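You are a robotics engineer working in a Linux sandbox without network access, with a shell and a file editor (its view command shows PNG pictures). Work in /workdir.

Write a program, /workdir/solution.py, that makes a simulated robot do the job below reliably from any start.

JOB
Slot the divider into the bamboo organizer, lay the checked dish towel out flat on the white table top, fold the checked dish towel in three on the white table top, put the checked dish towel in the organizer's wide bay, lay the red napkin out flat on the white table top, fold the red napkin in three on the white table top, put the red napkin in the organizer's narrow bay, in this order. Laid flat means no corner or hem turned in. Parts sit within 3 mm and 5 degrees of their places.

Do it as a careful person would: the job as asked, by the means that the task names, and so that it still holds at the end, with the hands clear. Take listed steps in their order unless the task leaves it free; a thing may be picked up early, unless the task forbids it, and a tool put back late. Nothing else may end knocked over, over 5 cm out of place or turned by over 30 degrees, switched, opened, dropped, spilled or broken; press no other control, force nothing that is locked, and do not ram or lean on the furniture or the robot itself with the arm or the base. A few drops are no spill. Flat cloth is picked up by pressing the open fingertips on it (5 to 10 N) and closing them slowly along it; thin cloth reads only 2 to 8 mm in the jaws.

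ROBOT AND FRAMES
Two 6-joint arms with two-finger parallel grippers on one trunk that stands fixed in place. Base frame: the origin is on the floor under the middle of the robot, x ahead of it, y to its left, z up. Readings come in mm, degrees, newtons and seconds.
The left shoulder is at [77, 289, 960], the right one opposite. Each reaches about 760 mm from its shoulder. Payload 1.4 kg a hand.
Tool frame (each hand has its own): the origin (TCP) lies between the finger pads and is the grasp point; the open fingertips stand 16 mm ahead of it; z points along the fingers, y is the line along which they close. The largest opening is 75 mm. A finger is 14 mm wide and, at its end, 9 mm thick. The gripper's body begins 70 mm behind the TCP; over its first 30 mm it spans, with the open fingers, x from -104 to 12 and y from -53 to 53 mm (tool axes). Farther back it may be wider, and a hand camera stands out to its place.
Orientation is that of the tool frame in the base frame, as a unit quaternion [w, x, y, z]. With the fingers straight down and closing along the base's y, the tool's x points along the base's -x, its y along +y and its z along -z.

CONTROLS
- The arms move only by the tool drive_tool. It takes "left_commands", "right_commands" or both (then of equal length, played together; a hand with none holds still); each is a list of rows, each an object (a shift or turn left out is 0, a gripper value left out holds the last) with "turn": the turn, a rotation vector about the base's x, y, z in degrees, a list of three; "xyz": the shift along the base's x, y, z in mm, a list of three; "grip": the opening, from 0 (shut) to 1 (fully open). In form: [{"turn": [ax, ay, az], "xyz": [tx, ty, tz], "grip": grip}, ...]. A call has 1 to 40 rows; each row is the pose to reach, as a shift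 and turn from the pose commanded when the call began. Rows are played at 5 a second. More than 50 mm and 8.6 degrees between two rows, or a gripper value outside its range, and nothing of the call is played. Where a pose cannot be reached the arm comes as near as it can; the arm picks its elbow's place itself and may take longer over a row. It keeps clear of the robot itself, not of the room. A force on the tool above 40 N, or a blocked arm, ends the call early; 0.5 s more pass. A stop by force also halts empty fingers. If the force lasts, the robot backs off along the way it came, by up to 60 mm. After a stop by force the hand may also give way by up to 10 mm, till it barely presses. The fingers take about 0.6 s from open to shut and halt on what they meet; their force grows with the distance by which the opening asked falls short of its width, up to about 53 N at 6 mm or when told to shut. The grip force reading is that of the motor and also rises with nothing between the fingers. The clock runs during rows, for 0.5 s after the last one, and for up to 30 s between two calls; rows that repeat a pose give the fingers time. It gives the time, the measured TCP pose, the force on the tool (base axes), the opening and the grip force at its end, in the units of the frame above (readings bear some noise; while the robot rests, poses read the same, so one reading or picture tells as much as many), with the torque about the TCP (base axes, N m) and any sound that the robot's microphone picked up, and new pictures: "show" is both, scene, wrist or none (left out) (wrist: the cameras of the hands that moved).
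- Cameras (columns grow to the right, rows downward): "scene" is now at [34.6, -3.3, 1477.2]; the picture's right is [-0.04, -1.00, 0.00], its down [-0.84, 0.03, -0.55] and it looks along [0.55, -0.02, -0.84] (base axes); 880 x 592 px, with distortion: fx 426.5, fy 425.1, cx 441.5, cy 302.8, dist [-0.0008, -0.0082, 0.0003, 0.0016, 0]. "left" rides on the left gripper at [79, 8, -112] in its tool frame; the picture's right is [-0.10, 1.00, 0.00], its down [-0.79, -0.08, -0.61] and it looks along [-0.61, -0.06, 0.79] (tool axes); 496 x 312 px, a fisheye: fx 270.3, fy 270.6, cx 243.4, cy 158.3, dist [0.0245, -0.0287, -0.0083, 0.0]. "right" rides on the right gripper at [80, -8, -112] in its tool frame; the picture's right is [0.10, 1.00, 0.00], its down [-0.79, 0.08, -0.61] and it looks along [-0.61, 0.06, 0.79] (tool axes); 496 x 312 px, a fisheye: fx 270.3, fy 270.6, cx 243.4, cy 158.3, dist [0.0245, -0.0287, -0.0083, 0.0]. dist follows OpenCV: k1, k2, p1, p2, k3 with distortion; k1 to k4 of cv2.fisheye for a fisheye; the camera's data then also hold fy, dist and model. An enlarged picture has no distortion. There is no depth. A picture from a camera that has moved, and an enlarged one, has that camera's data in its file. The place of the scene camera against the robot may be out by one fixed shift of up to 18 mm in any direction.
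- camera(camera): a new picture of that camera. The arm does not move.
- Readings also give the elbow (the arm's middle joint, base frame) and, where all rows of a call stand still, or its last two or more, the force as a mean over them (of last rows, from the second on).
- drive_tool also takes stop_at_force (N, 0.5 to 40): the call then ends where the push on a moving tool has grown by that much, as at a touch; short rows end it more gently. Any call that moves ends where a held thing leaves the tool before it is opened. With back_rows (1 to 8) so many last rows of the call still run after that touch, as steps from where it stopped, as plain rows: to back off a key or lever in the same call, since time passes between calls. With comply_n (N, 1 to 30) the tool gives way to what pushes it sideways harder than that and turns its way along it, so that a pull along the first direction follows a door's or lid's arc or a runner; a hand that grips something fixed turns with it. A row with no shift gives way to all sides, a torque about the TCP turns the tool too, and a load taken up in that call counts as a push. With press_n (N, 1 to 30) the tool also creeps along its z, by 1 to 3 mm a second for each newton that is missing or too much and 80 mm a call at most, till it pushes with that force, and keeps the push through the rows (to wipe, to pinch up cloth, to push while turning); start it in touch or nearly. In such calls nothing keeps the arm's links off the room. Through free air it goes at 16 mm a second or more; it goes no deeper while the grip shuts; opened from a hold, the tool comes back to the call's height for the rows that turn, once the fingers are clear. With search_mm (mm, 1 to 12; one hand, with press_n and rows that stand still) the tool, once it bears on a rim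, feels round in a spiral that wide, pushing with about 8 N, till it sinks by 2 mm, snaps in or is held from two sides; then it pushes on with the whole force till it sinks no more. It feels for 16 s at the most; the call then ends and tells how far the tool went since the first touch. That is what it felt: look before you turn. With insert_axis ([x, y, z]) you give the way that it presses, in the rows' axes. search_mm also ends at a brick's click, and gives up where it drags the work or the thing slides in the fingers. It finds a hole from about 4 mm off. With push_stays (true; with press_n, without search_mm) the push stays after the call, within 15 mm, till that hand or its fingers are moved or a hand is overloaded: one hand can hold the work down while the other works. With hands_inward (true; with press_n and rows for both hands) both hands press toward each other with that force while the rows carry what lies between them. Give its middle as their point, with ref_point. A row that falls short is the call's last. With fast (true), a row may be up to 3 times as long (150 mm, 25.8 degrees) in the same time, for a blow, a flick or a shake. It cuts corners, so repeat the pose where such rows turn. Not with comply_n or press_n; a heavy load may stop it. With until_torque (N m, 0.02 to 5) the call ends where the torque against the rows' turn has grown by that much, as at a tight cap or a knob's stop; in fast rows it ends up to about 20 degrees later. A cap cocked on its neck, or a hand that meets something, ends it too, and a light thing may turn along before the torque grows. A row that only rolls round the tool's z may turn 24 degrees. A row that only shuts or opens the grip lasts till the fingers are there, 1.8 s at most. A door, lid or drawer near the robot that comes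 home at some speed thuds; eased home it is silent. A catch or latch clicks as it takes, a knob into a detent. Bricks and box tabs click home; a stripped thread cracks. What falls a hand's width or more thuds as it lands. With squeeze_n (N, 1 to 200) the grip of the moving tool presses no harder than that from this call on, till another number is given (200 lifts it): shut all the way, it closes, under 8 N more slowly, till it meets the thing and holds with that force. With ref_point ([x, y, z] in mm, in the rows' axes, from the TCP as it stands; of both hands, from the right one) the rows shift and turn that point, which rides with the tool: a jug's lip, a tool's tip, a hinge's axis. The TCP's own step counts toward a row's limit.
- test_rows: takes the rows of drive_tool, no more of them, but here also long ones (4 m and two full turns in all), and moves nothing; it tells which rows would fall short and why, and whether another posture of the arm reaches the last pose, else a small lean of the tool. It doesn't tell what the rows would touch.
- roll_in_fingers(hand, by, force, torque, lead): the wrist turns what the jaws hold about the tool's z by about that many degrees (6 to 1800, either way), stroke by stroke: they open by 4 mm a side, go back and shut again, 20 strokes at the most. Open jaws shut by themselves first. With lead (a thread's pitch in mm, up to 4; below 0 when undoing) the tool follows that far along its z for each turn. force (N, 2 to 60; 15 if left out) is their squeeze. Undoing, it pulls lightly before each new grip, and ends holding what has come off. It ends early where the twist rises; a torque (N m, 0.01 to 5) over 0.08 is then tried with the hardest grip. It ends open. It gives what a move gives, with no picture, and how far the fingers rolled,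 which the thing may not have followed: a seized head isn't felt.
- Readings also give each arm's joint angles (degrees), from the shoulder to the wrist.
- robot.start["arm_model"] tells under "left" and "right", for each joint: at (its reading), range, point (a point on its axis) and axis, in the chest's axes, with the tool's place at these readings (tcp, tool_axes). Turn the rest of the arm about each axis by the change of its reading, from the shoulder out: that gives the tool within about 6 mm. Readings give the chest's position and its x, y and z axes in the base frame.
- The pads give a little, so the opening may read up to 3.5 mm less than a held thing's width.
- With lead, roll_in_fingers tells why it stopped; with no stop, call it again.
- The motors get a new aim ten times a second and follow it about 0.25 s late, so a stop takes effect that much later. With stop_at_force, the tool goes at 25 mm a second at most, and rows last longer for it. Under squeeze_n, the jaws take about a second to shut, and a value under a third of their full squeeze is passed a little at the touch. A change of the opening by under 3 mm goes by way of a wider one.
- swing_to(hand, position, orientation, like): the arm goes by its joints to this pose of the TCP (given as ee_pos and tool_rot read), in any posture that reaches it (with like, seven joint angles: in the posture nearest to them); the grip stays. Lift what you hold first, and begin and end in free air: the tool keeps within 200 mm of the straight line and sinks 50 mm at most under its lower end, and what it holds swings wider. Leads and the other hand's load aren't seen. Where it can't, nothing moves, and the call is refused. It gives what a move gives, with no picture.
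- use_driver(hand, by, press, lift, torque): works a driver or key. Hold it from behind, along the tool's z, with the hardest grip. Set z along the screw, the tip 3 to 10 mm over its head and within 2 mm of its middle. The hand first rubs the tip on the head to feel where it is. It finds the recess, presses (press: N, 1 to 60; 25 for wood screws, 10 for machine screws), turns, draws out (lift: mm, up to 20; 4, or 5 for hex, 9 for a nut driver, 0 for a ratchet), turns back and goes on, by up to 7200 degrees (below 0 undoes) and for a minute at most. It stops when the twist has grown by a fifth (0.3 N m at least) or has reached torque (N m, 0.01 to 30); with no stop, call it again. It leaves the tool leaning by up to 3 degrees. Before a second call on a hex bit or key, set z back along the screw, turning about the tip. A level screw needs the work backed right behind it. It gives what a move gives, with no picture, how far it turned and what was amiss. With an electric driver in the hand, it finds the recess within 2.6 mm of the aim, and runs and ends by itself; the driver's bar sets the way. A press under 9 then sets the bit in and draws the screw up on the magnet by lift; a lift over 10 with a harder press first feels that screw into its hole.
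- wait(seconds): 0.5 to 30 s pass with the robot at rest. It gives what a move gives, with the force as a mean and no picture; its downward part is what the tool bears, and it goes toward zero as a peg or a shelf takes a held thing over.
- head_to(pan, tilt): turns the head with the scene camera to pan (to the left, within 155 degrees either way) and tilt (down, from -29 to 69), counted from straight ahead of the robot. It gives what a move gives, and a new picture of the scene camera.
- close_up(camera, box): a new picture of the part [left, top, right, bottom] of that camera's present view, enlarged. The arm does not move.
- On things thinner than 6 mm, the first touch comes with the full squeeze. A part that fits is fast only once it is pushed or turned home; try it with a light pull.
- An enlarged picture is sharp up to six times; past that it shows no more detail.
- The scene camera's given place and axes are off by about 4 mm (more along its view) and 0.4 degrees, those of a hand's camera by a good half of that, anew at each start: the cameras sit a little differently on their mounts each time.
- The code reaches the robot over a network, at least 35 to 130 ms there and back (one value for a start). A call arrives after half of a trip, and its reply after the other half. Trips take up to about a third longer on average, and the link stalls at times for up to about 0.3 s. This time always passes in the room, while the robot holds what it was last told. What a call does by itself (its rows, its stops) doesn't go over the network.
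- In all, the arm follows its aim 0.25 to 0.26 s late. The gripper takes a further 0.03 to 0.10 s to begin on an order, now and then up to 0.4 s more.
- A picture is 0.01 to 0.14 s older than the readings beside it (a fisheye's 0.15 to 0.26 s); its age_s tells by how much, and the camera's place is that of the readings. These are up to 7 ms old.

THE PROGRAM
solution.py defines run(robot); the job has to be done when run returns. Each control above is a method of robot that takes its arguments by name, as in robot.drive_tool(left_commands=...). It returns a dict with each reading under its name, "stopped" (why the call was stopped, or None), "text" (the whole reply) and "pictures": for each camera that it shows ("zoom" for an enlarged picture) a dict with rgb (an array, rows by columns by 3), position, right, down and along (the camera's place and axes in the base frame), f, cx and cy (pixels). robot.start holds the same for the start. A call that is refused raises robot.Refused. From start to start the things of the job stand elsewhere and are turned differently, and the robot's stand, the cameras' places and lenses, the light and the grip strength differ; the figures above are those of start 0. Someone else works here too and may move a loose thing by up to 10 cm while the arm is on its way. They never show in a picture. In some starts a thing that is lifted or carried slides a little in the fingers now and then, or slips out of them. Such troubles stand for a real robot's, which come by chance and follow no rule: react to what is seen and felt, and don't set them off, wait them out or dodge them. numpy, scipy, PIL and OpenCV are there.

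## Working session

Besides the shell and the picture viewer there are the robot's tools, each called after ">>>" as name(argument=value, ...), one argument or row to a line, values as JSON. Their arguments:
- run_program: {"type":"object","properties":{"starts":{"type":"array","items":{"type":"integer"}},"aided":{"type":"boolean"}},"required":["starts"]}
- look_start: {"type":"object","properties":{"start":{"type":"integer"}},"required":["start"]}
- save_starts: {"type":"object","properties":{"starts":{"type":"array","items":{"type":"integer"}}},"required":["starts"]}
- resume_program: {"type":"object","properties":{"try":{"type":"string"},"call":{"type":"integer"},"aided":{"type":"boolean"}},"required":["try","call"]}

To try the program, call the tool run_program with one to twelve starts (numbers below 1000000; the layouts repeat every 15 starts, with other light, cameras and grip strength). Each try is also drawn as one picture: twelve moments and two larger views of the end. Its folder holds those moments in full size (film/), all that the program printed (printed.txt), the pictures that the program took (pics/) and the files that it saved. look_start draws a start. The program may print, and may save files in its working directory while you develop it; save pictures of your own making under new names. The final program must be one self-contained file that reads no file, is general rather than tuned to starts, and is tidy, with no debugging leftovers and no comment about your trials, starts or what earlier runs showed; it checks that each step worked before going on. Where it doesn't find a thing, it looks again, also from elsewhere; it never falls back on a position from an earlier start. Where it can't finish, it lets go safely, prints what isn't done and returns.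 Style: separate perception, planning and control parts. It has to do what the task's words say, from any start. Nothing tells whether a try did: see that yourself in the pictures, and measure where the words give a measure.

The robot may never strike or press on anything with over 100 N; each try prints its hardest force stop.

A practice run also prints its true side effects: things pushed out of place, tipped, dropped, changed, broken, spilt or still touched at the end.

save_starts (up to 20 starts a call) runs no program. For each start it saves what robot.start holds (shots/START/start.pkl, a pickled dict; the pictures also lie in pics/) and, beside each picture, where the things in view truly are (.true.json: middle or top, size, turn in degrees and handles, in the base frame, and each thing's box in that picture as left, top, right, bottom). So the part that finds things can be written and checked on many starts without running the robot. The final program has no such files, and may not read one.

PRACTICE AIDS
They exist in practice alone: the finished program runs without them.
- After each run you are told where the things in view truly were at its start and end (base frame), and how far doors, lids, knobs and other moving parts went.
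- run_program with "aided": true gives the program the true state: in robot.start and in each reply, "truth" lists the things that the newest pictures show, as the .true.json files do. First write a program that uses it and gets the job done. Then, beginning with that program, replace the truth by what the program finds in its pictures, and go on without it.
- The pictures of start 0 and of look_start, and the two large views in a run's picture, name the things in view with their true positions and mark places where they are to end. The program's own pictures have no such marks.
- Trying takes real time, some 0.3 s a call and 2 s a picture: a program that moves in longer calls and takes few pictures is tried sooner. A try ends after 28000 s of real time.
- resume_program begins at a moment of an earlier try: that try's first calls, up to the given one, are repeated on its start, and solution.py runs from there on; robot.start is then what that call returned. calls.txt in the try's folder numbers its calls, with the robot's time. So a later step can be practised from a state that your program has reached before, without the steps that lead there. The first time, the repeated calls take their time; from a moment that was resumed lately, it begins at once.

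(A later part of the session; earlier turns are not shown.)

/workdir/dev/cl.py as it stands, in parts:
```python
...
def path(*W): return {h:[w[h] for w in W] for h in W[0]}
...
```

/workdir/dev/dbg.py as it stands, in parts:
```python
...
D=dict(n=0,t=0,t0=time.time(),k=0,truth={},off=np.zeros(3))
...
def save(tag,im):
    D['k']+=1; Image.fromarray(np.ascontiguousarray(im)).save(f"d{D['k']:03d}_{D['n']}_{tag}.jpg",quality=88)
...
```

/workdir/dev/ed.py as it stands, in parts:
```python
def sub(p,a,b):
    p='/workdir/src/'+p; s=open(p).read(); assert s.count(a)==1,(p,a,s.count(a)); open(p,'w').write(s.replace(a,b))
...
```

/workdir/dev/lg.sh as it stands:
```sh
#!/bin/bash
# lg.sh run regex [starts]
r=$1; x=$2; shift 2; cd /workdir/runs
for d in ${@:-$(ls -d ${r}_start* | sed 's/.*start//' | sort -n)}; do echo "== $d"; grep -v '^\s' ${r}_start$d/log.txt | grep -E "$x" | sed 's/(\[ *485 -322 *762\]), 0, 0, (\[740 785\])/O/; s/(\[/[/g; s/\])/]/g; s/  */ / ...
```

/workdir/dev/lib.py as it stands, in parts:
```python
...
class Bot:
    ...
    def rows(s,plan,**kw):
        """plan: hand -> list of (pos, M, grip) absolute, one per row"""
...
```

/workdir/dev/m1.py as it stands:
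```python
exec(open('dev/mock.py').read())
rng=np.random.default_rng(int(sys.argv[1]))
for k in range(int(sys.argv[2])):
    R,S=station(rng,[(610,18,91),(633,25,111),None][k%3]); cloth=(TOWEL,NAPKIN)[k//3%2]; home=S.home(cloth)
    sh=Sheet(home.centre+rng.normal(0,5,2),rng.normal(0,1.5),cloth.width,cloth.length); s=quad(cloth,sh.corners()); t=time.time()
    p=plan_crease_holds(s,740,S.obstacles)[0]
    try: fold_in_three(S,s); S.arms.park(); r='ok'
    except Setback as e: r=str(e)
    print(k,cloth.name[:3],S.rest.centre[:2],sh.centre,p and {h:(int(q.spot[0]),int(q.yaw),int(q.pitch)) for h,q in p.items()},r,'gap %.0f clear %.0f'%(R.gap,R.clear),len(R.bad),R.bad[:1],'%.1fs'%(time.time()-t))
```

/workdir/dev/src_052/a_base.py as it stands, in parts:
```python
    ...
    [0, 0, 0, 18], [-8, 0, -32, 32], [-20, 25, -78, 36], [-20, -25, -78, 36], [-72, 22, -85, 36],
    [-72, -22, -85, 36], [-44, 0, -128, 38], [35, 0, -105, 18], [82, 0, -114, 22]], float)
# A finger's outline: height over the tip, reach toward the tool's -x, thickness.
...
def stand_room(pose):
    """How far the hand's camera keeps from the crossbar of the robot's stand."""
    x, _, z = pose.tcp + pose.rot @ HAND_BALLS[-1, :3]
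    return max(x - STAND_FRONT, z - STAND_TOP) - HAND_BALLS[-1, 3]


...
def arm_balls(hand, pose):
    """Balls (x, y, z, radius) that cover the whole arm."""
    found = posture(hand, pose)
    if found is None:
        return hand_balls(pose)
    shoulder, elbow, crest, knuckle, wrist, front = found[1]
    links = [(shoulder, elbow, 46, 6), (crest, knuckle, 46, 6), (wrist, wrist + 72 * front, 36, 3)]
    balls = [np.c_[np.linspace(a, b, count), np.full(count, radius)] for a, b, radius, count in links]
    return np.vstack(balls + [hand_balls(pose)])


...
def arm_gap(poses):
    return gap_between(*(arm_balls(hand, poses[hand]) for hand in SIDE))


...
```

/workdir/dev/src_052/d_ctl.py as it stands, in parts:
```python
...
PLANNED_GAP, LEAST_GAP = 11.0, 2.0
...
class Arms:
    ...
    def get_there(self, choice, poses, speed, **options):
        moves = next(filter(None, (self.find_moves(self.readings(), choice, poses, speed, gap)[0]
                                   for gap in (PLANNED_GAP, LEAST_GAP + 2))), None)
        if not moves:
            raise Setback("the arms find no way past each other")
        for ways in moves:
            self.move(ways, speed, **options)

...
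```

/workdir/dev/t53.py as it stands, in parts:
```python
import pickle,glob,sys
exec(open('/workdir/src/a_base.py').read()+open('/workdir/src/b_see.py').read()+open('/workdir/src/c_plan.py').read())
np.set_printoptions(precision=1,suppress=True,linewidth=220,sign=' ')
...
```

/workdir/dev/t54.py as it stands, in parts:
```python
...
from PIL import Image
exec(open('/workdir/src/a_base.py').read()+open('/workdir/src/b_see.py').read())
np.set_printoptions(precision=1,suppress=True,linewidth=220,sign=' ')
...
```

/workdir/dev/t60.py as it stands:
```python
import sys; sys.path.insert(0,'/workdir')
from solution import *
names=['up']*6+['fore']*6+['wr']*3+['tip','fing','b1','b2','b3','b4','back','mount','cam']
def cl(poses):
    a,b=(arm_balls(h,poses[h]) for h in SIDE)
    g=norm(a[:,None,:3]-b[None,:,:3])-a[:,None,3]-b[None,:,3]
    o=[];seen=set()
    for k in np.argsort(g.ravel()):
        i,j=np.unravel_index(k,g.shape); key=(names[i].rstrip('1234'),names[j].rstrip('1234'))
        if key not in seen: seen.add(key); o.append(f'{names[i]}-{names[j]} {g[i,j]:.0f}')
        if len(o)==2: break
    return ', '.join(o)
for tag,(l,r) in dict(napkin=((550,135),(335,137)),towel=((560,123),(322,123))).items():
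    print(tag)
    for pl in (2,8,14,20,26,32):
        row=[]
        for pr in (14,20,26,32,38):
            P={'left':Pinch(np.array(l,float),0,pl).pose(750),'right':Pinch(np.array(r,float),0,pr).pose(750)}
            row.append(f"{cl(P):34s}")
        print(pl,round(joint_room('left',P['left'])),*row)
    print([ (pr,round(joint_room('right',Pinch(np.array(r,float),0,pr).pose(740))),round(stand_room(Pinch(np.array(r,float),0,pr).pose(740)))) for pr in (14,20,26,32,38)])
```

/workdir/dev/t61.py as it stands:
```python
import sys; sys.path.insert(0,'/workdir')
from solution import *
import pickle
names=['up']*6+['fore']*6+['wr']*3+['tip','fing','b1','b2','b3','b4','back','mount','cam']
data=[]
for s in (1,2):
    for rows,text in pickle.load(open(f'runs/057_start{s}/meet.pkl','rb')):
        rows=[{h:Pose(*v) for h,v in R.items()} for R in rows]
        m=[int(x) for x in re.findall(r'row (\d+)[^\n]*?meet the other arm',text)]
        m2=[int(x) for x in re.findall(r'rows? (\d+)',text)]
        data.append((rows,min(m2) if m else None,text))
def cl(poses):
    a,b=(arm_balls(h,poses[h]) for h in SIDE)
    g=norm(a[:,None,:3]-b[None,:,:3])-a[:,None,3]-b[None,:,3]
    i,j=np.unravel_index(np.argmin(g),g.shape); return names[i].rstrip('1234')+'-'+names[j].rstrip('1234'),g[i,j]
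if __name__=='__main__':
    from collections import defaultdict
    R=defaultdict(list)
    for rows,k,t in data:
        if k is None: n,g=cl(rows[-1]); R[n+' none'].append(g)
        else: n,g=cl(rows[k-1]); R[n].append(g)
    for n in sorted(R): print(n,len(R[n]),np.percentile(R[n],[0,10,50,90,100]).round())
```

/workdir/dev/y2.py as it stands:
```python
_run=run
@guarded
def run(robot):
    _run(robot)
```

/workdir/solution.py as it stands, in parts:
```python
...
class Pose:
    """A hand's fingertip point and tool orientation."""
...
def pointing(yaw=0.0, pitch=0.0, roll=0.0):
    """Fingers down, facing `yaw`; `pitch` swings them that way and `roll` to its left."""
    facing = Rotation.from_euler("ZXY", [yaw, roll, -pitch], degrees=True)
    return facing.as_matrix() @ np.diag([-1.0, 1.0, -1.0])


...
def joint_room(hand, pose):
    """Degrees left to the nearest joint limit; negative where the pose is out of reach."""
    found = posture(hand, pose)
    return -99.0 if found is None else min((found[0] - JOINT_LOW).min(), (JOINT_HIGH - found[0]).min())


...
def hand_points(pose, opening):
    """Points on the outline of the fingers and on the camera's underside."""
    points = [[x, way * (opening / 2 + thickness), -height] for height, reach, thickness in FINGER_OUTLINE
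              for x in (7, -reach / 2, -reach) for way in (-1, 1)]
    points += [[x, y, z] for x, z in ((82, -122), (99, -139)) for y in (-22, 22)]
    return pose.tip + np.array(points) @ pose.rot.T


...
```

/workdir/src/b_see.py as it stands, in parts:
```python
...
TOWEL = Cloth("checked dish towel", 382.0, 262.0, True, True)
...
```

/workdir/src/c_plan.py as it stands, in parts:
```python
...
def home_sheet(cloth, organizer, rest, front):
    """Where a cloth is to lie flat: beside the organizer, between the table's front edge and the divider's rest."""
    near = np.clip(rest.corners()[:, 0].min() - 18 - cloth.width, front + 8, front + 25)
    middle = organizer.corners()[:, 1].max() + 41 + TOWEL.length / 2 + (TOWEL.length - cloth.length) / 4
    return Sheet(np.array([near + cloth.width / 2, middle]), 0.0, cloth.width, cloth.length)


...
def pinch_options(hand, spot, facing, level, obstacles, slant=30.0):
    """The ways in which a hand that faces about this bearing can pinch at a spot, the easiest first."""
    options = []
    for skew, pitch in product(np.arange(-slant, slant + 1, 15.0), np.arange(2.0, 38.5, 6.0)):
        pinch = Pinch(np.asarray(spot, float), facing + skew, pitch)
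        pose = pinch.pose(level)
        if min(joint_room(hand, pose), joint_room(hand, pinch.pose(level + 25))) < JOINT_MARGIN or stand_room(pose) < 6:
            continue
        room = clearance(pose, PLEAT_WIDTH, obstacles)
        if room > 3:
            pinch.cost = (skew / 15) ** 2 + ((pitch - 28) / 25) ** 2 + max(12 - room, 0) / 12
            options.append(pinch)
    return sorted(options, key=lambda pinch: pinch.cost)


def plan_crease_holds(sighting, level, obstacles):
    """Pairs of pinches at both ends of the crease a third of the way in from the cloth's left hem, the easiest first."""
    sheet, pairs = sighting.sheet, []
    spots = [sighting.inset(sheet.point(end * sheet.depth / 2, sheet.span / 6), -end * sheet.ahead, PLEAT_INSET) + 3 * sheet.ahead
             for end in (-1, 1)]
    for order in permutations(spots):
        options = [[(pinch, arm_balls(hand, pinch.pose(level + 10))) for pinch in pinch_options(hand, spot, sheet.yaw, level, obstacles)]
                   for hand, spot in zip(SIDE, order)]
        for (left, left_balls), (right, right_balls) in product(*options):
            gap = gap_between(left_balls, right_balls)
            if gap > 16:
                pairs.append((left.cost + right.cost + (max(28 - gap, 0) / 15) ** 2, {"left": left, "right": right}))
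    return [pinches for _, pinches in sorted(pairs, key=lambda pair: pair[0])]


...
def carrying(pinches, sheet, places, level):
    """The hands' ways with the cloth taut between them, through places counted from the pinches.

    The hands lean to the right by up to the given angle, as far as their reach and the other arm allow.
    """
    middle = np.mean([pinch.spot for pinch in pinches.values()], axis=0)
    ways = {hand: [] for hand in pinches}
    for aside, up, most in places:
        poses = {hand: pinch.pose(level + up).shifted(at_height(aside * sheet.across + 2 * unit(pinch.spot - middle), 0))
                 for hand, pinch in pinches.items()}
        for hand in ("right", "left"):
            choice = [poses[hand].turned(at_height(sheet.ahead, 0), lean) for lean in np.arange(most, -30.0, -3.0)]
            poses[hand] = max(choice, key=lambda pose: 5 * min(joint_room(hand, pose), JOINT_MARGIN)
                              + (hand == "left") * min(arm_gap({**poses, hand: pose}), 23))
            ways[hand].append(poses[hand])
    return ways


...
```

```bash
cd /workdir; cut -c1-700 runs/057_start1/log.txt | head -20; sed -i 's/056_/057_/' dev/t61.py; python3 dev/t61.py
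```

```text
[2 t=6] left hand would fall short: row 26, 27, 28, 29, 30, 31, 32, 33, 34, 35, 36, 37, 38, 39 (row 26: the arm would meet the other arm; short by 7.0 mm and 0.0 degrees; no clear posture reaches the last pose from here; it does with the tool turned by [-11.0, -10.0, -2.0] degrees about the base axes)
[2 t=6] every row is in reach
[2 t=6] every row is in reach
[46 t=163] 202
[46 t=163] end real 152.31
b-b 25 [-26. -23. -14.  -7.  12.]
b-b none 34 [-27. -26. -25.  -1.   1.]
b-cam 2 [-25. -22. -11.   1.   4.]
b-cam none 4 [-25. -23. -13.   1.   5.]
b-fing 1 [-25. -25. -25. -25. -25.]
cam-b 46 [-25. -22. -10.   5.  21.]
cam-b none 141 [-27. -26. -17.  -2.   4.]
cam-fing 17 [-20. -12.  -5.   3.   4.]
cam-fing none 9 [-25. -15. -10.  -3.  -1.]
cam-tip none 1 [1. 1. 1. 1. 1.]
fore-fore 3 [ 3.  5. 12. 13. 14.]
fore-fore none 3 [-8. -7. -4. -4. -3.]
fore-wr 71 [-20. -14.  -5.  11.  24.]
fore-wr none 29 [-15.  -7.  -1.   5.   5.]
mount-b none 2 [-25. -25. -23. -21. -21.]
up-wr 11 [ 3.  5. 10. 18. 27.]
wr-fore 5 [-14.  -8.   5.  12.  16.]
wr-wr 1 [11. 11. 11. 11. 11.]
```

```bash
cd /workdir; cp -r src dev/src_055; cat > /tmp/e.py <<'E'
exec(open('dev/ed.py').read())
sub('a_base.py','links = [(shoulder, elbow, 46, 6)','links = [(shoulder, elbow, 52, 6)')
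sub('c_plan.py','(max(28 - gap, 0) / 15) ** 2','(max(34 - gap, 0) / 11) ** 2')
sub('c_plan.py','if gap > 16:','if gap > 14:')
sub('c_plan.py','stand_room(pose) < 6:','stand_room(pose) < 4:')
sub('c_plan.py','min(arm_gap({**poses, hand: pose}), 23))','min(arm_gap({**poses, hand: pose}), 26))')
sub('c_plan.py','cloth.width, front + 8, front + 25)','cloth.width, front + 8, front + 25 + (TOWEL.width - cloth.width) / 2)')
sub('d_ctl.py','for gap in (PLANNED_GAP, LEAST_GAP + 2))','for gap in (2 * PLANNED_GAP, PLANNED_GAP, LEAST_GAP + 2))')
E
python3 /tmp/e.py; sed -n 30,60p dev/mock.py; timeout 500 python3 dev/m1.py 1 24
```

```text
            for h in C: s.P[h]=s.P[h].shifted(UP*(740-s.true(h).tip[2]))
        return s.reply()
    def true(s,h): return s.S.arms.errors[h].correct(s.P[h])
ERR=[pickle.load(open(f,'rb')) for f in sorted(glob.glob('/workdir/runs/04[67]*/s0.pkl'))]
def station(rng,rest=None,shift=3):
    R=Mock(); S=Station(R); R.S=S; S.front=295.; S.slot=-1; S.organizer=Box.standing([485-rng.uniform(0,8),-322],740,0,ORGANIZER_SIZE)
    x,y,yaw=rest or (rng.uniform(608,720),rng.uniform(-60,60),rng.uniform(65,115)); S.rest=Box.standing([x,y],740,yaw,REST_SIZE); R.obs=S.obstacles
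    sh=rng.normal(0,shift,3)
    for h in SIDE:
        d=ERR[rng.integers(len(ERR))]; S.arms.errors[h].values=d['err'][h]['values'].copy(); S.arms.errors[h].values[6:9]+=sh-d['off']
    return R,S
def quad(cloth,c):
    line=np.vstack([np.linspace(c[i],c[(i+1)%len(c)],100) for i in range(len(c))]); return Sighting(cloth,None,line)
def match_views(*a): return np.zeros(2),0.9
Arms.hand_picture=lambda s,h:None
0 che [610.  18.] [440.   56.3] {'left': (560, 0, 20), 'right': (324, 0, 20)} ok gap 24 clear 13 0 [] 1.0s
1 che [633.  25.] [437.6  56.6] {'left': (556, 0, 20), 'right': (322, 0, 20)} ok gap 22 clear 19 0 [] 1.5s
2 che [653.1 -35.6] [437.4  49.6] {'left': (558, 0, 20), 'right': (322, 0, 20)} ok gap 24 clear 48 0 [] 1.1s
3 red [610.  18.] [445.4 104. ] {'left': (556, 0, 26), 'right': (340, 0, 32)} ok gap 23 clear 18 0 [] 1.8s
4 red [633.  25.] [441.7  90.3] {'left': (553, 0, 38), 'right': (336, 0, 26)} ok gap 12 clear 32 0 [] 2.2s
5 red [665.1   1.3] [446.9  97.4] {'left': (557, 0, 26), 'right': (342, 0, 32)} ok gap 28 clear 61 0 [] 1.8s
6 che [610.  18.] [436.2  59.3] {'left': (555, 0, 20), 'right': (321, 0, 20)} ok gap 17 clear 18 0 [] 2.1s
7 che [633.  25.] [442.2  50.8] {'left': (562, 0, 20), 'right': (327, 0, 20)} ok gap 27 clear 13 0 [] 1.4s
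8 che [708.2  -9.3] [450.4  56.8] {'left': (570, 1, 26), 'right': (335, 1, 26)} ok gap 27 clear 55 0 [] 1.3s
9 red [610.  18.] [444.1  93.7] {'left': (555, 0, 26), 'right': (338, 0, 32)} ok gap 24 clear 21 0 [] 1.2s
10 red [633.  25.] [453.2  82.5] {'left': (564, 0, 26), 'right': (348, 0, 32)} ok gap 24 clear 14 0 [] 1.1s
11 red [689.2  18.5] [452.9  89.4] {'left': (565, -2, 26), 'right': (349, -2, 32)} ok gap 23 clear 92 0 [] 0.9s
12 che [610.  18.] [442.   59.2] {'left': (563, 0, 32), 'right': (328, 0, 20)} ok gap 24 clear 16 0 [] 1.1s
13 che [633.  25.] [430.8  46.7] {'left': (549, 0, 14), 'right': (315, 15, 20)} ok gap 24 clear 20 0 [] 1.0s
14 che [620.3 -35.6] [434.5  60.4] {'left': (554, 0, 20), 'right': (320, 0, 20)} ok gap 22 clear 28 0 [] 1.8s
15 red [610.  18.] [441.8 101. ] {'left': (553, 0, 32), 'right': (336, 0, 26)} ok gap 19 clear 25 0 [] 1.2s
16 red [633.  25.] [449.3  88. ] {'left': (558, 1, 26), 'right': (342, 1, 32)} ok gap 19 clear 24 0 [] 1.6s
17 red [702.9 -45.1] [451.8  83.1] {'left': (562, 0, 26), 'right': (347, 0, 32)} ok gap 22 clear 91 0 [] 1.0s
18 che [610.  18.] [441.1  68.9] {'left': (561, 0, 20), 'right': (325, 0, 20)} ok gap 27 clear 13 0 [] 1.1s
19 che [633.  25.] [439.2  50.6] {'left': (558, 1, 20), 'right': (322, 1, 20)} ok gap 17 clear 16 0 [] 2.1s
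20 che [691.8  -6.9] [451.2  63.4] {'left': (574, -1, 26), 'right': (339, -1, 26)} ok gap 27 clear 62 0 [] 1.3s
21 red [610.  18.] [453.4  98.6] {'left': (566, -4, 26), 'right': (351, -4, 32)} ok gap 23 clear 16 0 [] 0.9s
22 red [633.  25.] [442.5 102.9] {'left': (550, 3, 14), 'right': (335, 3, 26)} ok gap 23 clear 18 0 [] 1.2s
23 red [640.2  33.9] [453.5  90.5] {'left': (564, 0, 26), 'right': (348, 0, 32)} ok gap 24 clear 36 0 [] 1.4s
```

```bash
cd /workdir; cat > /tmp/e.py <<'E'
exec(open('dev/ed.py').read())
sub('a_base.py','''    [-72, -22, -85, 36], [-44, 0, -128, 38], [35, 0, -105, 18], [82, 0, -114, 22]], float)''','''    [-72, -22, -85, 36], [-50, 22, -52, 24], [-50, -22, -52, 24], [-44, 0, -128, 38], [35, 0, -105, 18],
    [82, 0, -114, 22]], float)''')
E
python3 /tmp/e.py; dev/mk.sh dbg.py y2.py; sed -i "s/'b4','back'/'b4','l1','l2','back'/" dev/t60.py; python3 dev/t60.py; ls runs/055_start3015/pics | grep -E '^28[56]'
```

```text
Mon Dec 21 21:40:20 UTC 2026
napkin
2 -99 fore-b4 28, fore-back 63           fore-b4 40, fore-l2 70             fore-b4 52, fore-l2 77             fore-b4 65, fore-l2 85             fore-b4 77, fore-l2 93            
8 8 up-fore -8, fore-fore 11           up-fore -4, up-wr 4                up-wr -1, up-fore 5                up-wr -2, up-fore 16               up-wr -4, up-fore 23              
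14 28 cam-b4 5, up-fore 17               cam-b4 17, up-fore 18              up-fore 24, cam-b4 29              up-fore 29, up-wr 35               up-wr 32, up-fore 35              
20 42 cam-b4 -2, cam-l2 21               cam-b4 10, cam-l2 28               cam-b4 23, cam-l2 36               cam-b4 35, up-fore 42              cam-b4 47, up-fore 48             
26 53 cam-b4 -2, cam-l2 10               cam-b4 9, cam-l2 18                cam-b4 21, cam-l2 26               cam-b4 32, cam-l2 35               cam-l2 43, cam-b4 44              
32 62 fore-fore 3, cam-b4 3              cam-l2 12, cam-b4 13               cam-l2 21, cam-b4 23               cam-l2 29, cam-b4 34               cam-l2 37, cam-b4 44              
[(14, 24, 30), (20, 33, 19), (26, 39, 10), (32, 45, 3), (38, 50, -4)]
towel
2 -99 fore-b3 51, fore-l2 85             fore-b3 63, fore-l2 92             fore-b3 75, fore-l2 99             fore-b3 88, fore-l2 107            fore-b3 101, fore-l2 115          
8 -99 fore-b3 38, fore-l2 70             fore-b3 50, fore-l2 77             fore-b3 62, fore-l2 84             fore-b3 75, fore-l2 92             fore-b3 88, fore-l2 101           
14 19 up-fore 10, cam-b4 27              up-fore 15, up-wr 28               up-fore 23, up-wr 24               up-wr 18, up-fore 31               up-wr 18, up-fore 39              
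20 35 cam-b3 19, up-fore 31              cam-b3 32, up-fore 33              up-fore 39, cam-b4 44              up-fore 42, up-wr 45               up-wr 42, up-fore 49              
26 47 cam-b3 16, fore-fore 32            cam-b4 28, cam-l1 40               cam-b3 41, cam-l1 49               up-fore 53, cam-b4 53              up-wr 56, up-fore 59              
32 57 cam-b3 18, fore-fore 18            cam-b4 30, cam-l1 34               cam-b3 41, cam-l1 43               cam-l2 51, cam-b3 52               cam-l2 60, cam-b4 64              
[(14, 35, 17), (20, 42, 6), (26, 48, -3), (32, 53, -10), (38, 54, -17)]
```

```bash
cd /workdir; python3 - <<'E'
from PIL import Image
ims=[Image.open(f'runs/055_start3015/pics/{n}.png') for n in ('285_left','286_right','306_left','307_right')]
W,H=ims[0].size; s=Image.new('RGB',(2*W,2*H))
for i,im in enumerate(ims): s.paste(im,(i%2*W,i//2*H))
s.save('dev/s.png')
E
```

```text
Traceback (most recent call last):
  File "<stdin>", line 2, in <module>
FileNotFoundError: [Errno 2] No such file or directory: 'runs/055_start3015/pics/285_left.png'
```

View /workdir/dev/s.png

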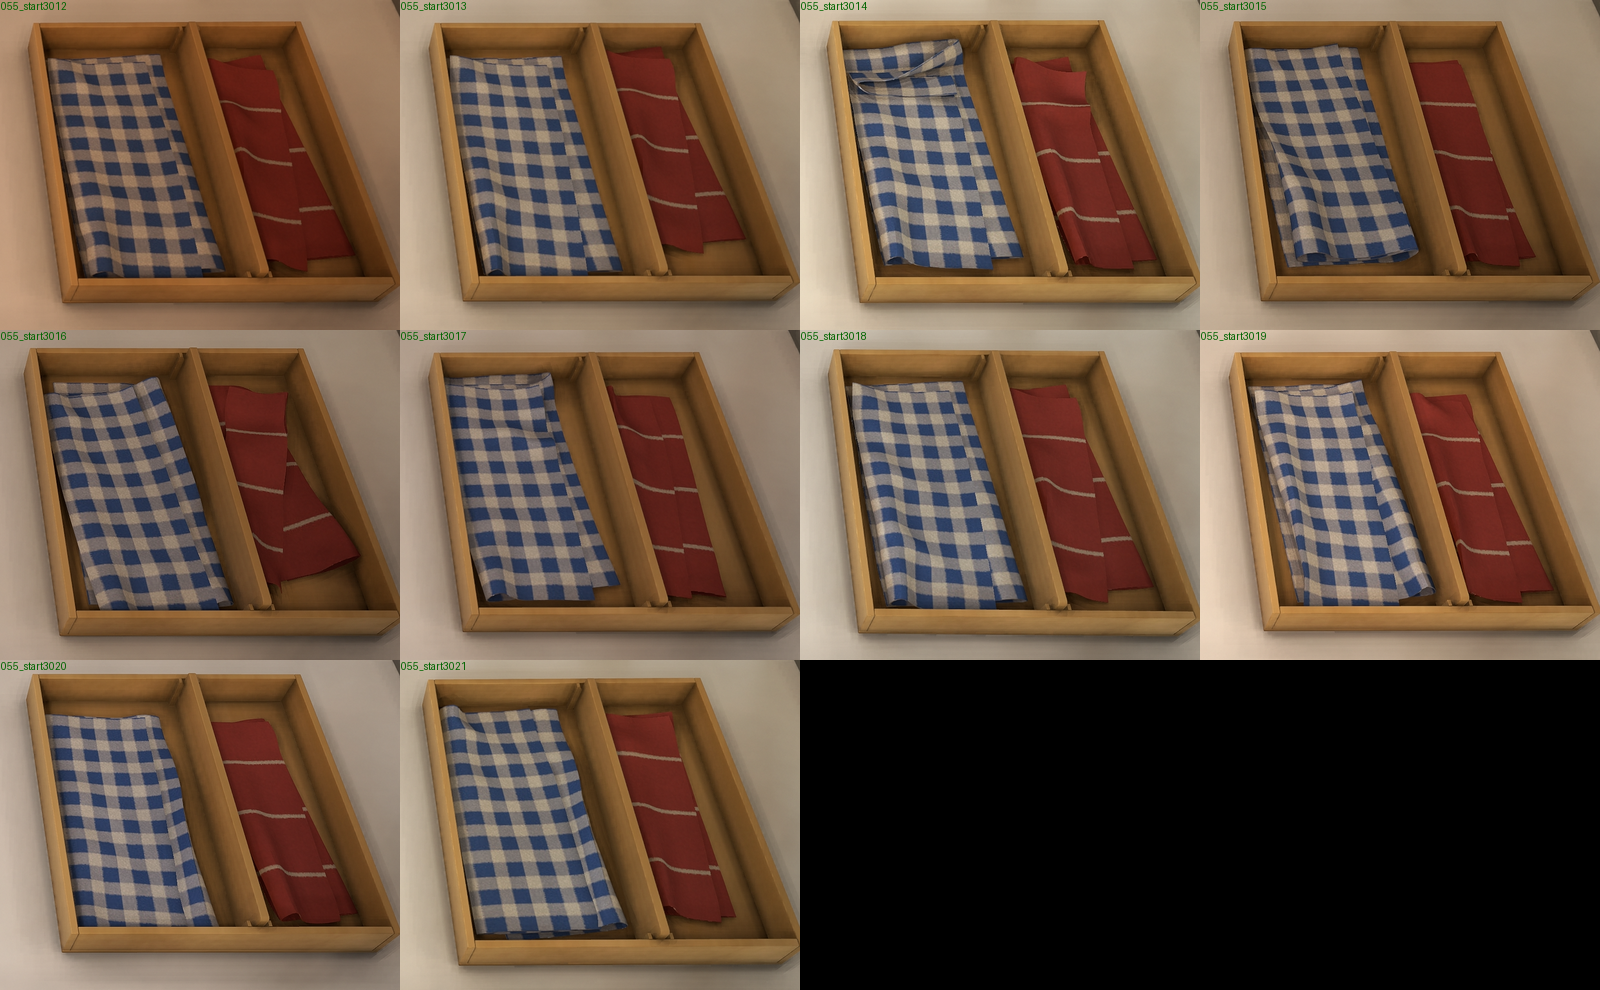

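```bash
cd /workdir; cat dev/sh.py dev/pp.py; ls runs/055_start3012/*.jpg | sed 's/.*\///' | tr '\n' ' '; ls runs/055_start3012/pics | grep png | tr '\n' ' '; grep -l -i "pinch" dev/y*.py dev/x*.py | tr '\n' ' '
```

```text
import sys,glob,os,re
from PIL import Image, ImageDraw
# sh.py run regex cols cellw cellh [starts]  -> one row group per start
run,rx,cols,w,h=sys.argv[1],sys.argv[2],*map(int,sys.argv[3:6]); starts=sys.argv[6:]
dirs=[f'/workdir/runs/{run}_start{s}' for s in starts] or sorted(glob.glob(f'/workdir/runs/{run}_start*'),key=lambda d:int(d.split('start')[1]))
cells=[]
for d in dirs:
    fs=[f for f in sorted(glob.glob(d+'/d*.jpg')) if re.search(rx,os.path.basename(f))]
    a,b=(os.environ.get('R','0:999').split(':')); fs=fs[int(a):int(b) if b else None]
    cells+=fs+([None]*(-len(fs)%cols) if not os.environ.get('PACK') else [])
S=Image.new('RGB',(cols*w,h*((len(cells)+cols-1)//cols))); D=ImageDraw.Draw(S)
for k,f in enumerate(cells):
    if not f: continue
    im=Image.open(f); s=min(w/im.width,h/im.height); S.paste(im.resize((int(im.width*s),int(im.height*s)),Image.LANCZOS),(k%cols*w,k//cols*h))
    t=f.split('start')[1].split('/')[0]+' '+os.path.basename(f)[5:-4]; D.rectangle([k%cols*w,k//cols*h,k%cols*w+6*len(t),k//cols*h+11],fill=0); D.text((k%cols*w+1,k//cols*h),t,fill=(0,255,0))
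S.save('/workdir/dev/s.png'); print(S.size)
import sys,glob,os,re
from PIL import Image, ImageDraw
# pp.py run start regex from to cols w h : sheet of the program's own pictures
run,s,rx=sys.argv[1:4]; a,b,cols,w,h=map(int,sys.argv[4:9])
fs=[f for f in sorted(glob.glob(f'/workdir/runs/{run}_start{s}/pics/*.png')) if re.search(rx,os.path.basename(f)) and a<=int(os.path.basename(f).split('_')[0])<=b]
S=Image.new('RGB',(cols*w,h*((len(fs)+cols-1)//cols))); D=ImageDraw.Draw(S)
for k,f in enumerate(fs):
    im=Image.open(f); r=min(w/im.width,h/im.height); S.paste(im.resize((int(im.width*r),int(im.height*r)),Image.LANCZOS),(k%cols*w,k//cols*h)); D.text((k%cols*w+1,k//cols*h),os.path.basename(f)[:-4],fill=(0,255,0))
S.save('/workdir/dev/s.png'); print(S.size)
d001_54_div.jpg d002_76_hover.jpg d003_81_press.jpg d004_87_div.jpg d005_87_div.jpg d006_87_div.jpg d007_90_lookc.jpg d008_93_lookc.jpg d009_105_lookc.jpg d010_117_lookc.jpg d011_129_lookc.jpg d012_140_endl.jpg d013_141_endr.jpg d014_146_lookc.jpg d015_158_dipr.jpg d016_161_clampr.jpg d017_163_lookc.jpg d018_168_hangr.jpg d019_170_laidr.jpg d020_175_lookc.jpg d021_177_lookc.jpg d022_179_done.jpg d023_181_lookr.jpg d024_184_lookr.jpg d025_195_lookr.jpg d026_206_lookr.jpg d027_217_lookr.jpg d028_229_lookr.jpg d029_241_lookr.jpg d030_255_endl.jpg d031_256_endr.jpg d032_261_lookr.jpg d033_273_dipr.jpg d034_277_clampr.jpg d035_279_lookr.jpg d036_284_hangr.jpg d037_286_laidr.jpg d038_291_lookr.jpg d039_293_lookr.jpg d040_295_done.jpg d041_303_lookr.jpg d042_305_lookr.jpg d043_307_done.jpg 000_left.png 000_right.png 000_scene.png 002_scene.png 003_scene.png 004_zoom.png 005_scene.png 006_zoom.png 009_right.png 013_right.png 016_right.png 020_right.png 028_scene.png 029_scene.png 030_zoom.png 031_scene.png 032_zoom.png 036_left.png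 039_left.png 043_left.png 046_left.png 055_scene.png 056_scene.png 057_zoom.png 058_scene.png 059_zoom.png 062_scene.png 063_zoom.png 074_scene.png 075_zoom.png 084_right.png 085_scene.png 086_zoom.png 090_scene.png 091_zoom.png 096_scene.png 097_zoom.png 102_scene.png 103_zoom.png 104_zoom.png 105_zoom.png 106_scene.png 107_zoom.png 108_zoom.png 109_scene.png 110_zoom.png 117_left.png 118_right.png 123_scene.png 124_zoom.png 131_left.png 132_right.png 137_scene.png 138_zoom.png 145_left.png 146_right.png 151_scene.png 152_zoom.png 158_left.png 159_right.png 165_left.png 166_right.png 171_scene.png 172_zoom.png 173_zoom.png 174_zoom.png 179_right.png 185_right.png 189_right.png 190_scene.png 191_zoom.png 194_scene.png 195_zoom.png 196_right.png 198_right.png 203_scene.png 204_zoom.png 205_zoom.png 206_zoom.png 207_scene.png 208_zoom.png 209_scene.png 210_zoom.png 211_zoom.png 212_scene.png 213_zoom.png 219_left.png 224_scene.png 225_zoom.png 230_left.png 231_right.png 236_scene.png 237_zoom.png 242_left.png 243_right.png 248_scene.png 249_zoom.png 255_left.png 256_right.png 260_scene.png 261_zoom.png 267_left.png 268_right.png 272_scene.png 273_zoom.png 278_left.png 279_right.png 288_left.png 289_right.png 293_scene.png 294_zoom.png 295_zoom.png 296_zoom.png 301_right.png 306_right.png 311_right.png 312_scene.png 313_zoom.png 316_scene.png 317_zoom.png 318_right.png 320_right.png 324_scene.png 325_zoom.png 326_zoom.png 327_zoom.png 328_scene.png 329_zoom.png 336_scene.png 337_zoom.png 338_zoom.png 339_zoom.png 340_scene.png 341_zoom.png dev/y14.py dev/y4.py dev/y5.py dev/x1.py dev/x10.py dev/x2.py dev/x3.py dev/x4.py dev/x6.py dev/x7.py 
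```

```bash
cd /workdir; cat > dev/stw.py <<'E'
import sys,glob,os,re,json
from PIL import Image, ImageDraw
# stw.py run which(c|r) starts : folded, clamped, hanging, first look in bay
run,which=sys.argv[1:3]; dirs=[f'/workdir/runs/{run}_start{s}' for s in sys.argv[3:]] or sorted(glob.glob(f'/workdir/runs/{run}_start*'),key=lambda d:int(d.split('start')[1]))
w,h=int(os.environ.get('CW',300)),int(os.environ.get('CH',230)); rows=[]
for d in dirs:
    fs=sorted(glob.glob(d+'/d*.jpg')); B=[os.path.basename(f) for f in fs]
    ks=[i for i,b in enumerate(B) if 'dipr' in b and 'look'+which in B[i-1]]
    if not ks: continue
    k=ks[-1]; nxt=lambda t:next((fs[i] for i in range(k,len(fs)) if t in B[i]),None)
    sc=sorted(glob.glob(d+'/pics/*_scene.png')); hang=None
    order=[i for i,b in enumerate(B) if 'hangr' in b]; me=B.index(os.path.basename(nxt('hangr'))) if nxt('hangr') else None
    rs=sorted(glob.glob(d+'/pics/*_right.png'))
    rows.append((d.split('start')[1],[fs[k-1],nxt('clampr'),nxt('look'),nxt('side') or nxt('hangr'),nxt('done')]))
S=Image.new('RGB',(5*w,h*len(rows))); D=ImageDraw.Draw(S)
for r,(t,fs) in enumerate(rows):
    for c,f in enumerate(fs):
        if not f: continue
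        im=Image.open(f); s=min(w/im.width,h/im.height); S.paste(im.resize((int(im.width*s),int(im.height*s)),Image.LANCZOS),(c*w,r*h))
    D.text((1,r*h),t,fill=(0,255,0))
S.save('/workdir/dev/s.png'); print(S.size)
E
python3 dev/stw.py 055 r 3012 3013 3016 3015 3020 3021; head -c 900 dev/y4.py; echo; head -c 700 dev/x10.py
```

```text
(1500, 1380)
def ready(robot):
    S=Station(robot); S.search(S.survey); calibrate(S,'right'); calibrate(S,'left'); d,S.rest=S.search(S.find_divider); return S
def dump_towel(S):
    A=S.arms; s=S.search(S.find_cloth,TOWEL); p=pinch_options('right',s.middle,40,S.level,S.obstacles)[0]
    A.approach({'right':p.pose(S.level+50)},{'right':60}); A.move({'right':[p.pose(S.level+8)]},60); A.gather({'right':p},7)
    up=p.pose(S.level+290); o=Pose(at_height(S.organizer.centre[:2]+[0,-30],S.level+290),pointing(0,15))
    A.move({'right':[up,o,o.shifted(-200*UP)]},180); A.stand(['right'],3,{'right':70})
def corners(S,cloth,sheet,tag,hands=True):
    S.overview(); t=truth(cloth.name); o=D['off'][:2]; A=S.arms
    loc=lambda p:[int(round(v)) for v in ((p[:2]-sheet.centre)@sheet.ahead,(p[:2]-sheet.centre)@sheet.across-sheet.span/6,p[2]-S.level)]
    c=[loc(np.array(q)+D['off']) for q in t['corners']]
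    log('  
def big(S,tag,c,r=100):
    S.overview(); save(tag,S.close_up([[c[0]+a,c[1]+b,S.level+20] for a in (-r,r) for b in (-r,r)],0).rgb.astype(np.uint8))
def dump_towel(S):
    A=S.arms; P=lambda x,y,z,yaw=30,p=10: Pose(np.array([x+S.off[0],y+S.off[1],S.level+z]),pointing(yaw,p))
    A.move({'right':[P(470,50,130),P(470,50,8)]},[FAST,CARRY],grips={'right':75}); A.stand(['right'],2,{'right':0})
    A.move({'right':[P(450,0,330),P(450,-290,330,0),P(480,-290,70,0)]}); A.stand(['right'],2,{'right':75}); A.park(['right'],S.level+150)
NV=[('c2','scoop',400,0),('c2','cross',400,0),('c2','scoop',200,0),('c2','scoop',40,0),('c2','scoop',400,1),('c2','cross',400,1),('c2','cross',40,0),('mid','scoop',320,0),
```

View /workdir/dev/s.png

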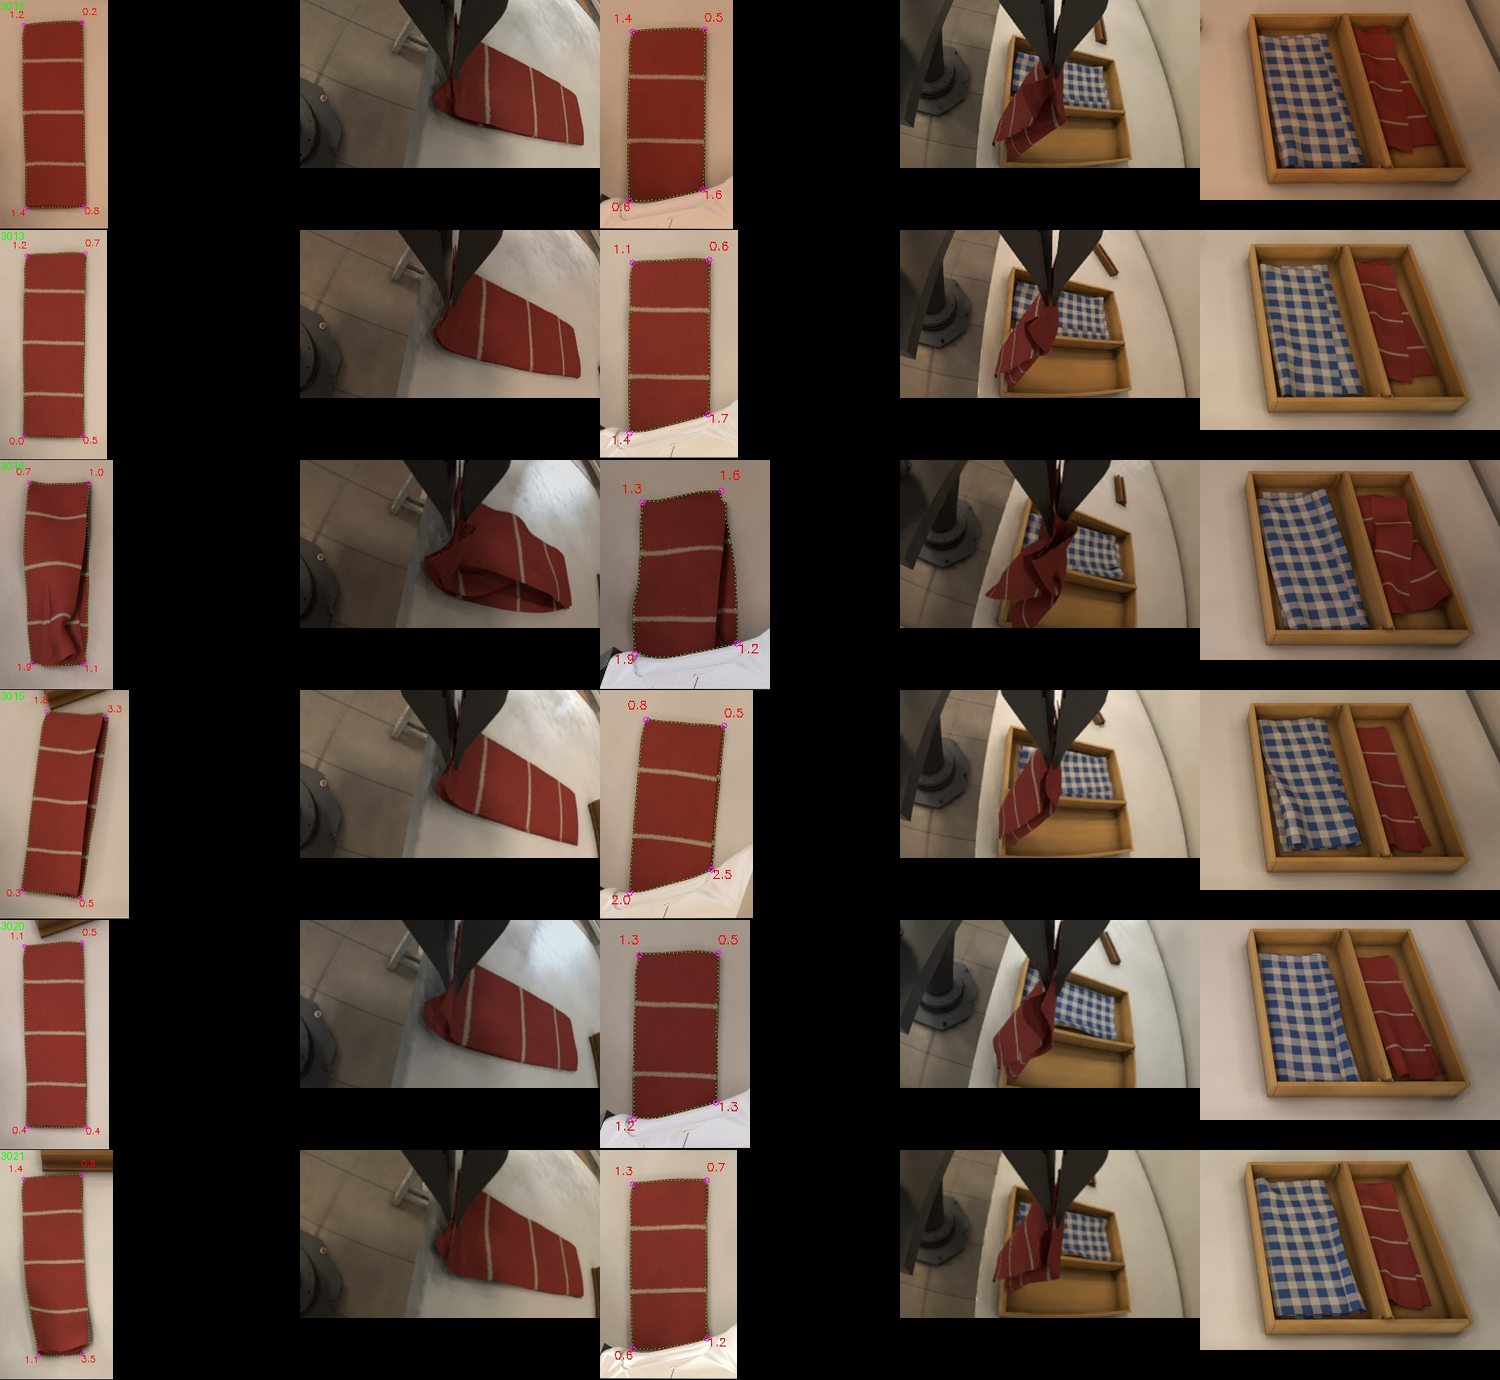

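```bash
cd /workdir; cat > dev/t62.py <<'E'
import sys; sys.path.insert(0,'/workdir')
from solution import *
for y in (-260,-406):
  for x,z in ((245,1050),(245,950),(245,880),(245,830),(260,830),(290,815),(330,812),(400,805),(500,790),(590,765)):
    row=[]
    for roll in (-30,-20,-10,0,10,20,30):
        p=Pose(np.array([x,y,z],float),pointing(90,0,-roll)); pts=hand_points(p,0)
        row.append(f"{joint_room('right',p):4.0f}/{np.maximum(pts[:,0]-172,pts[:,2]-850).min():3.0f}")
    print(y,x,z,*row)
print(pointing(90,0,-30)[:,2])
E
python3 dev/t62.py; W=200 dev/lg.sh 055 'hanging|in bay|laid' 3012 3013 3014 3015 3020
```

```text
-260 245 1050  -34/198  -27/199  -20/199  -13/200   -5/199    1/199    7/198
-260 245 950  -11/ 98   -4/ 99    3/ 99   10/100   16/ 99   22/ 99   27/ 98
-260 245 880    5/ 70   12/ 69   20/ 66   27/ 61   33/ 57   25/ 54   18/ 50
-260 245 830   16/ 70   24/ 69   32/ 57   32/ 47   24/ 37   16/ 29    9/ 21
-260 260 830   14/ 85   23/ 84   32/ 72   35/ 60   26/ 49   18/ 38   10/ 30
-260 290 815   14/115   24/114   34/102   39/ 90   30/ 79   21/ 68   11/ 60
-260 330 812    9/155   21/154   32/142   44/130   38/112   27/ 90   18/ 71
-260 400 805   -3/225   12/224   26/212   40/200   43/182   42/160   31/139
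-260 500 790  -99/325  -99/324   10/312   29/300   39/282   40/260   40/239
-260 590 765  -99/415  -99/414  -99/402  -99/390   31/372   38/350   37/329
-406 245 1050  -34/198  -27/199  -20/199  -13/200   -6/199    1/199   -2/198
-406 245 950  -11/ 98   -4/ 99    3/ 99    9/100    6/ 99    3/ 99   -2/ 98
-406 245 880    5/ 70   12/ 69   12/ 66    9/ 61    6/ 57    3/ 54   -2/ 50
-406 245 830   16/ 70   15/ 69   12/ 57    9/ 47    6/ 37    3/ 29   -2/ 21
-406 260 830   14/ 85   15/ 84   13/ 72   11/ 60    8/ 49    5/ 38    2/ 30
-406 290 815   14/115   17/114   15/102   13/ 90   11/ 79    9/ 68    7/ 60
-406 330 812    9/155   18/154   17/142   15/130   14/112   12/ 90   11/ 71
-406 400 805   -2/225   13/224   19/212   18/200   17/182   16/160   16/139
-406 500 790  -99/325  -19/324   11/312   20/300   19/282   19/260   19/239
-406 590 765  -99/415  -99/414  -99/402  -99/390   21/372   21/350   21/329
[ 0.5 -0.  -0.9]
== 3012
[163 t=240] hanging 247.67 bite 20.0
[169 t=256] laid [ 592.4 -261.4 763.3] 4.2
[177 t=265] in bay 15.43 17.05 13.21 12.79 [0. 0.]
[279 t=424] hanging 220.09 bite 22.91
[285 t=440] laid [ 584. -405.7 761.9] 2.6
[293 t=449] in bay 43.46 -5.07 25.16 3.87 [-23.5 0. ]
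[305 t=462] in bay 24.23 15.85 25.12 4.91 [0. 0.]
== 3013
[172 t=241] hanging 238.51 bite 23.49
[178 t=256] laid [ 585.4 -260.4 760.8] 3.5
[186 t=265] in bay 16.18 14.86 18.01 14.11 [0. 0.]
[263 t=394] hanging 224.64 bite 20.0
[269 t=411] laid [ 582.2 -408. 762.3] 2.4
[277 t=419] in bay 41.72 1.02 25.04 8.17 [0. 0.]
== 3014
[179 t=261] hanging 247.24 bite 20.0
[185 t=277] laid [ 595.1 -261.2 762.3] 3.0
[193 t=290] in bay 39.97 -20.42 11.7 11.59 [-20. 0.]
[206 t=305] in bay 24.98 -4.67 14.74 10.81 [0. 0.]
[325 t=503] hanging 222.53 bite 20.47
[331 t=520] laid [ 588.4 -407.4 761.2] 2.4
[339 t=529] in bay 52.13 -13.71 24.78 4.18 [-32.1 0. ]
[351 t=542] in bay 24.15 17.59 24.79 6.98 [0. 0.]
== 3015
[188 t=268] hanging 248.03 bite 20.0
[194 t=283] laid [ 592.9 -262.8 760.5] 3.6
[202 t=292] in bay 26.69 -0.86 15.32 12.1 [0. 0.]
[342 t=499] hanging 217.86 bite 25.14
[348 t=515] laid [ 580.8 -406.8 761.2] 2.3
[356 t=524] in bay 26.49 22.16 24.48 24.52 [0. 0.]
== 3020
[246 t=367] hanging 254.54 bite 20.0
[252 t=384] laid [ 604. -259.7 756.9] 2.9
[260 t=392] in bay 16.14 23.89 11.92 19.41 [0. 0.]
[337 t=516] hanging 208.13 bite 34.87
[343 t=533] laid [ 577.7 -405.6 760.4] 3.9
[351 t=542] in bay 19.43 29.38 26.75 4.42 [0. 0.]
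```

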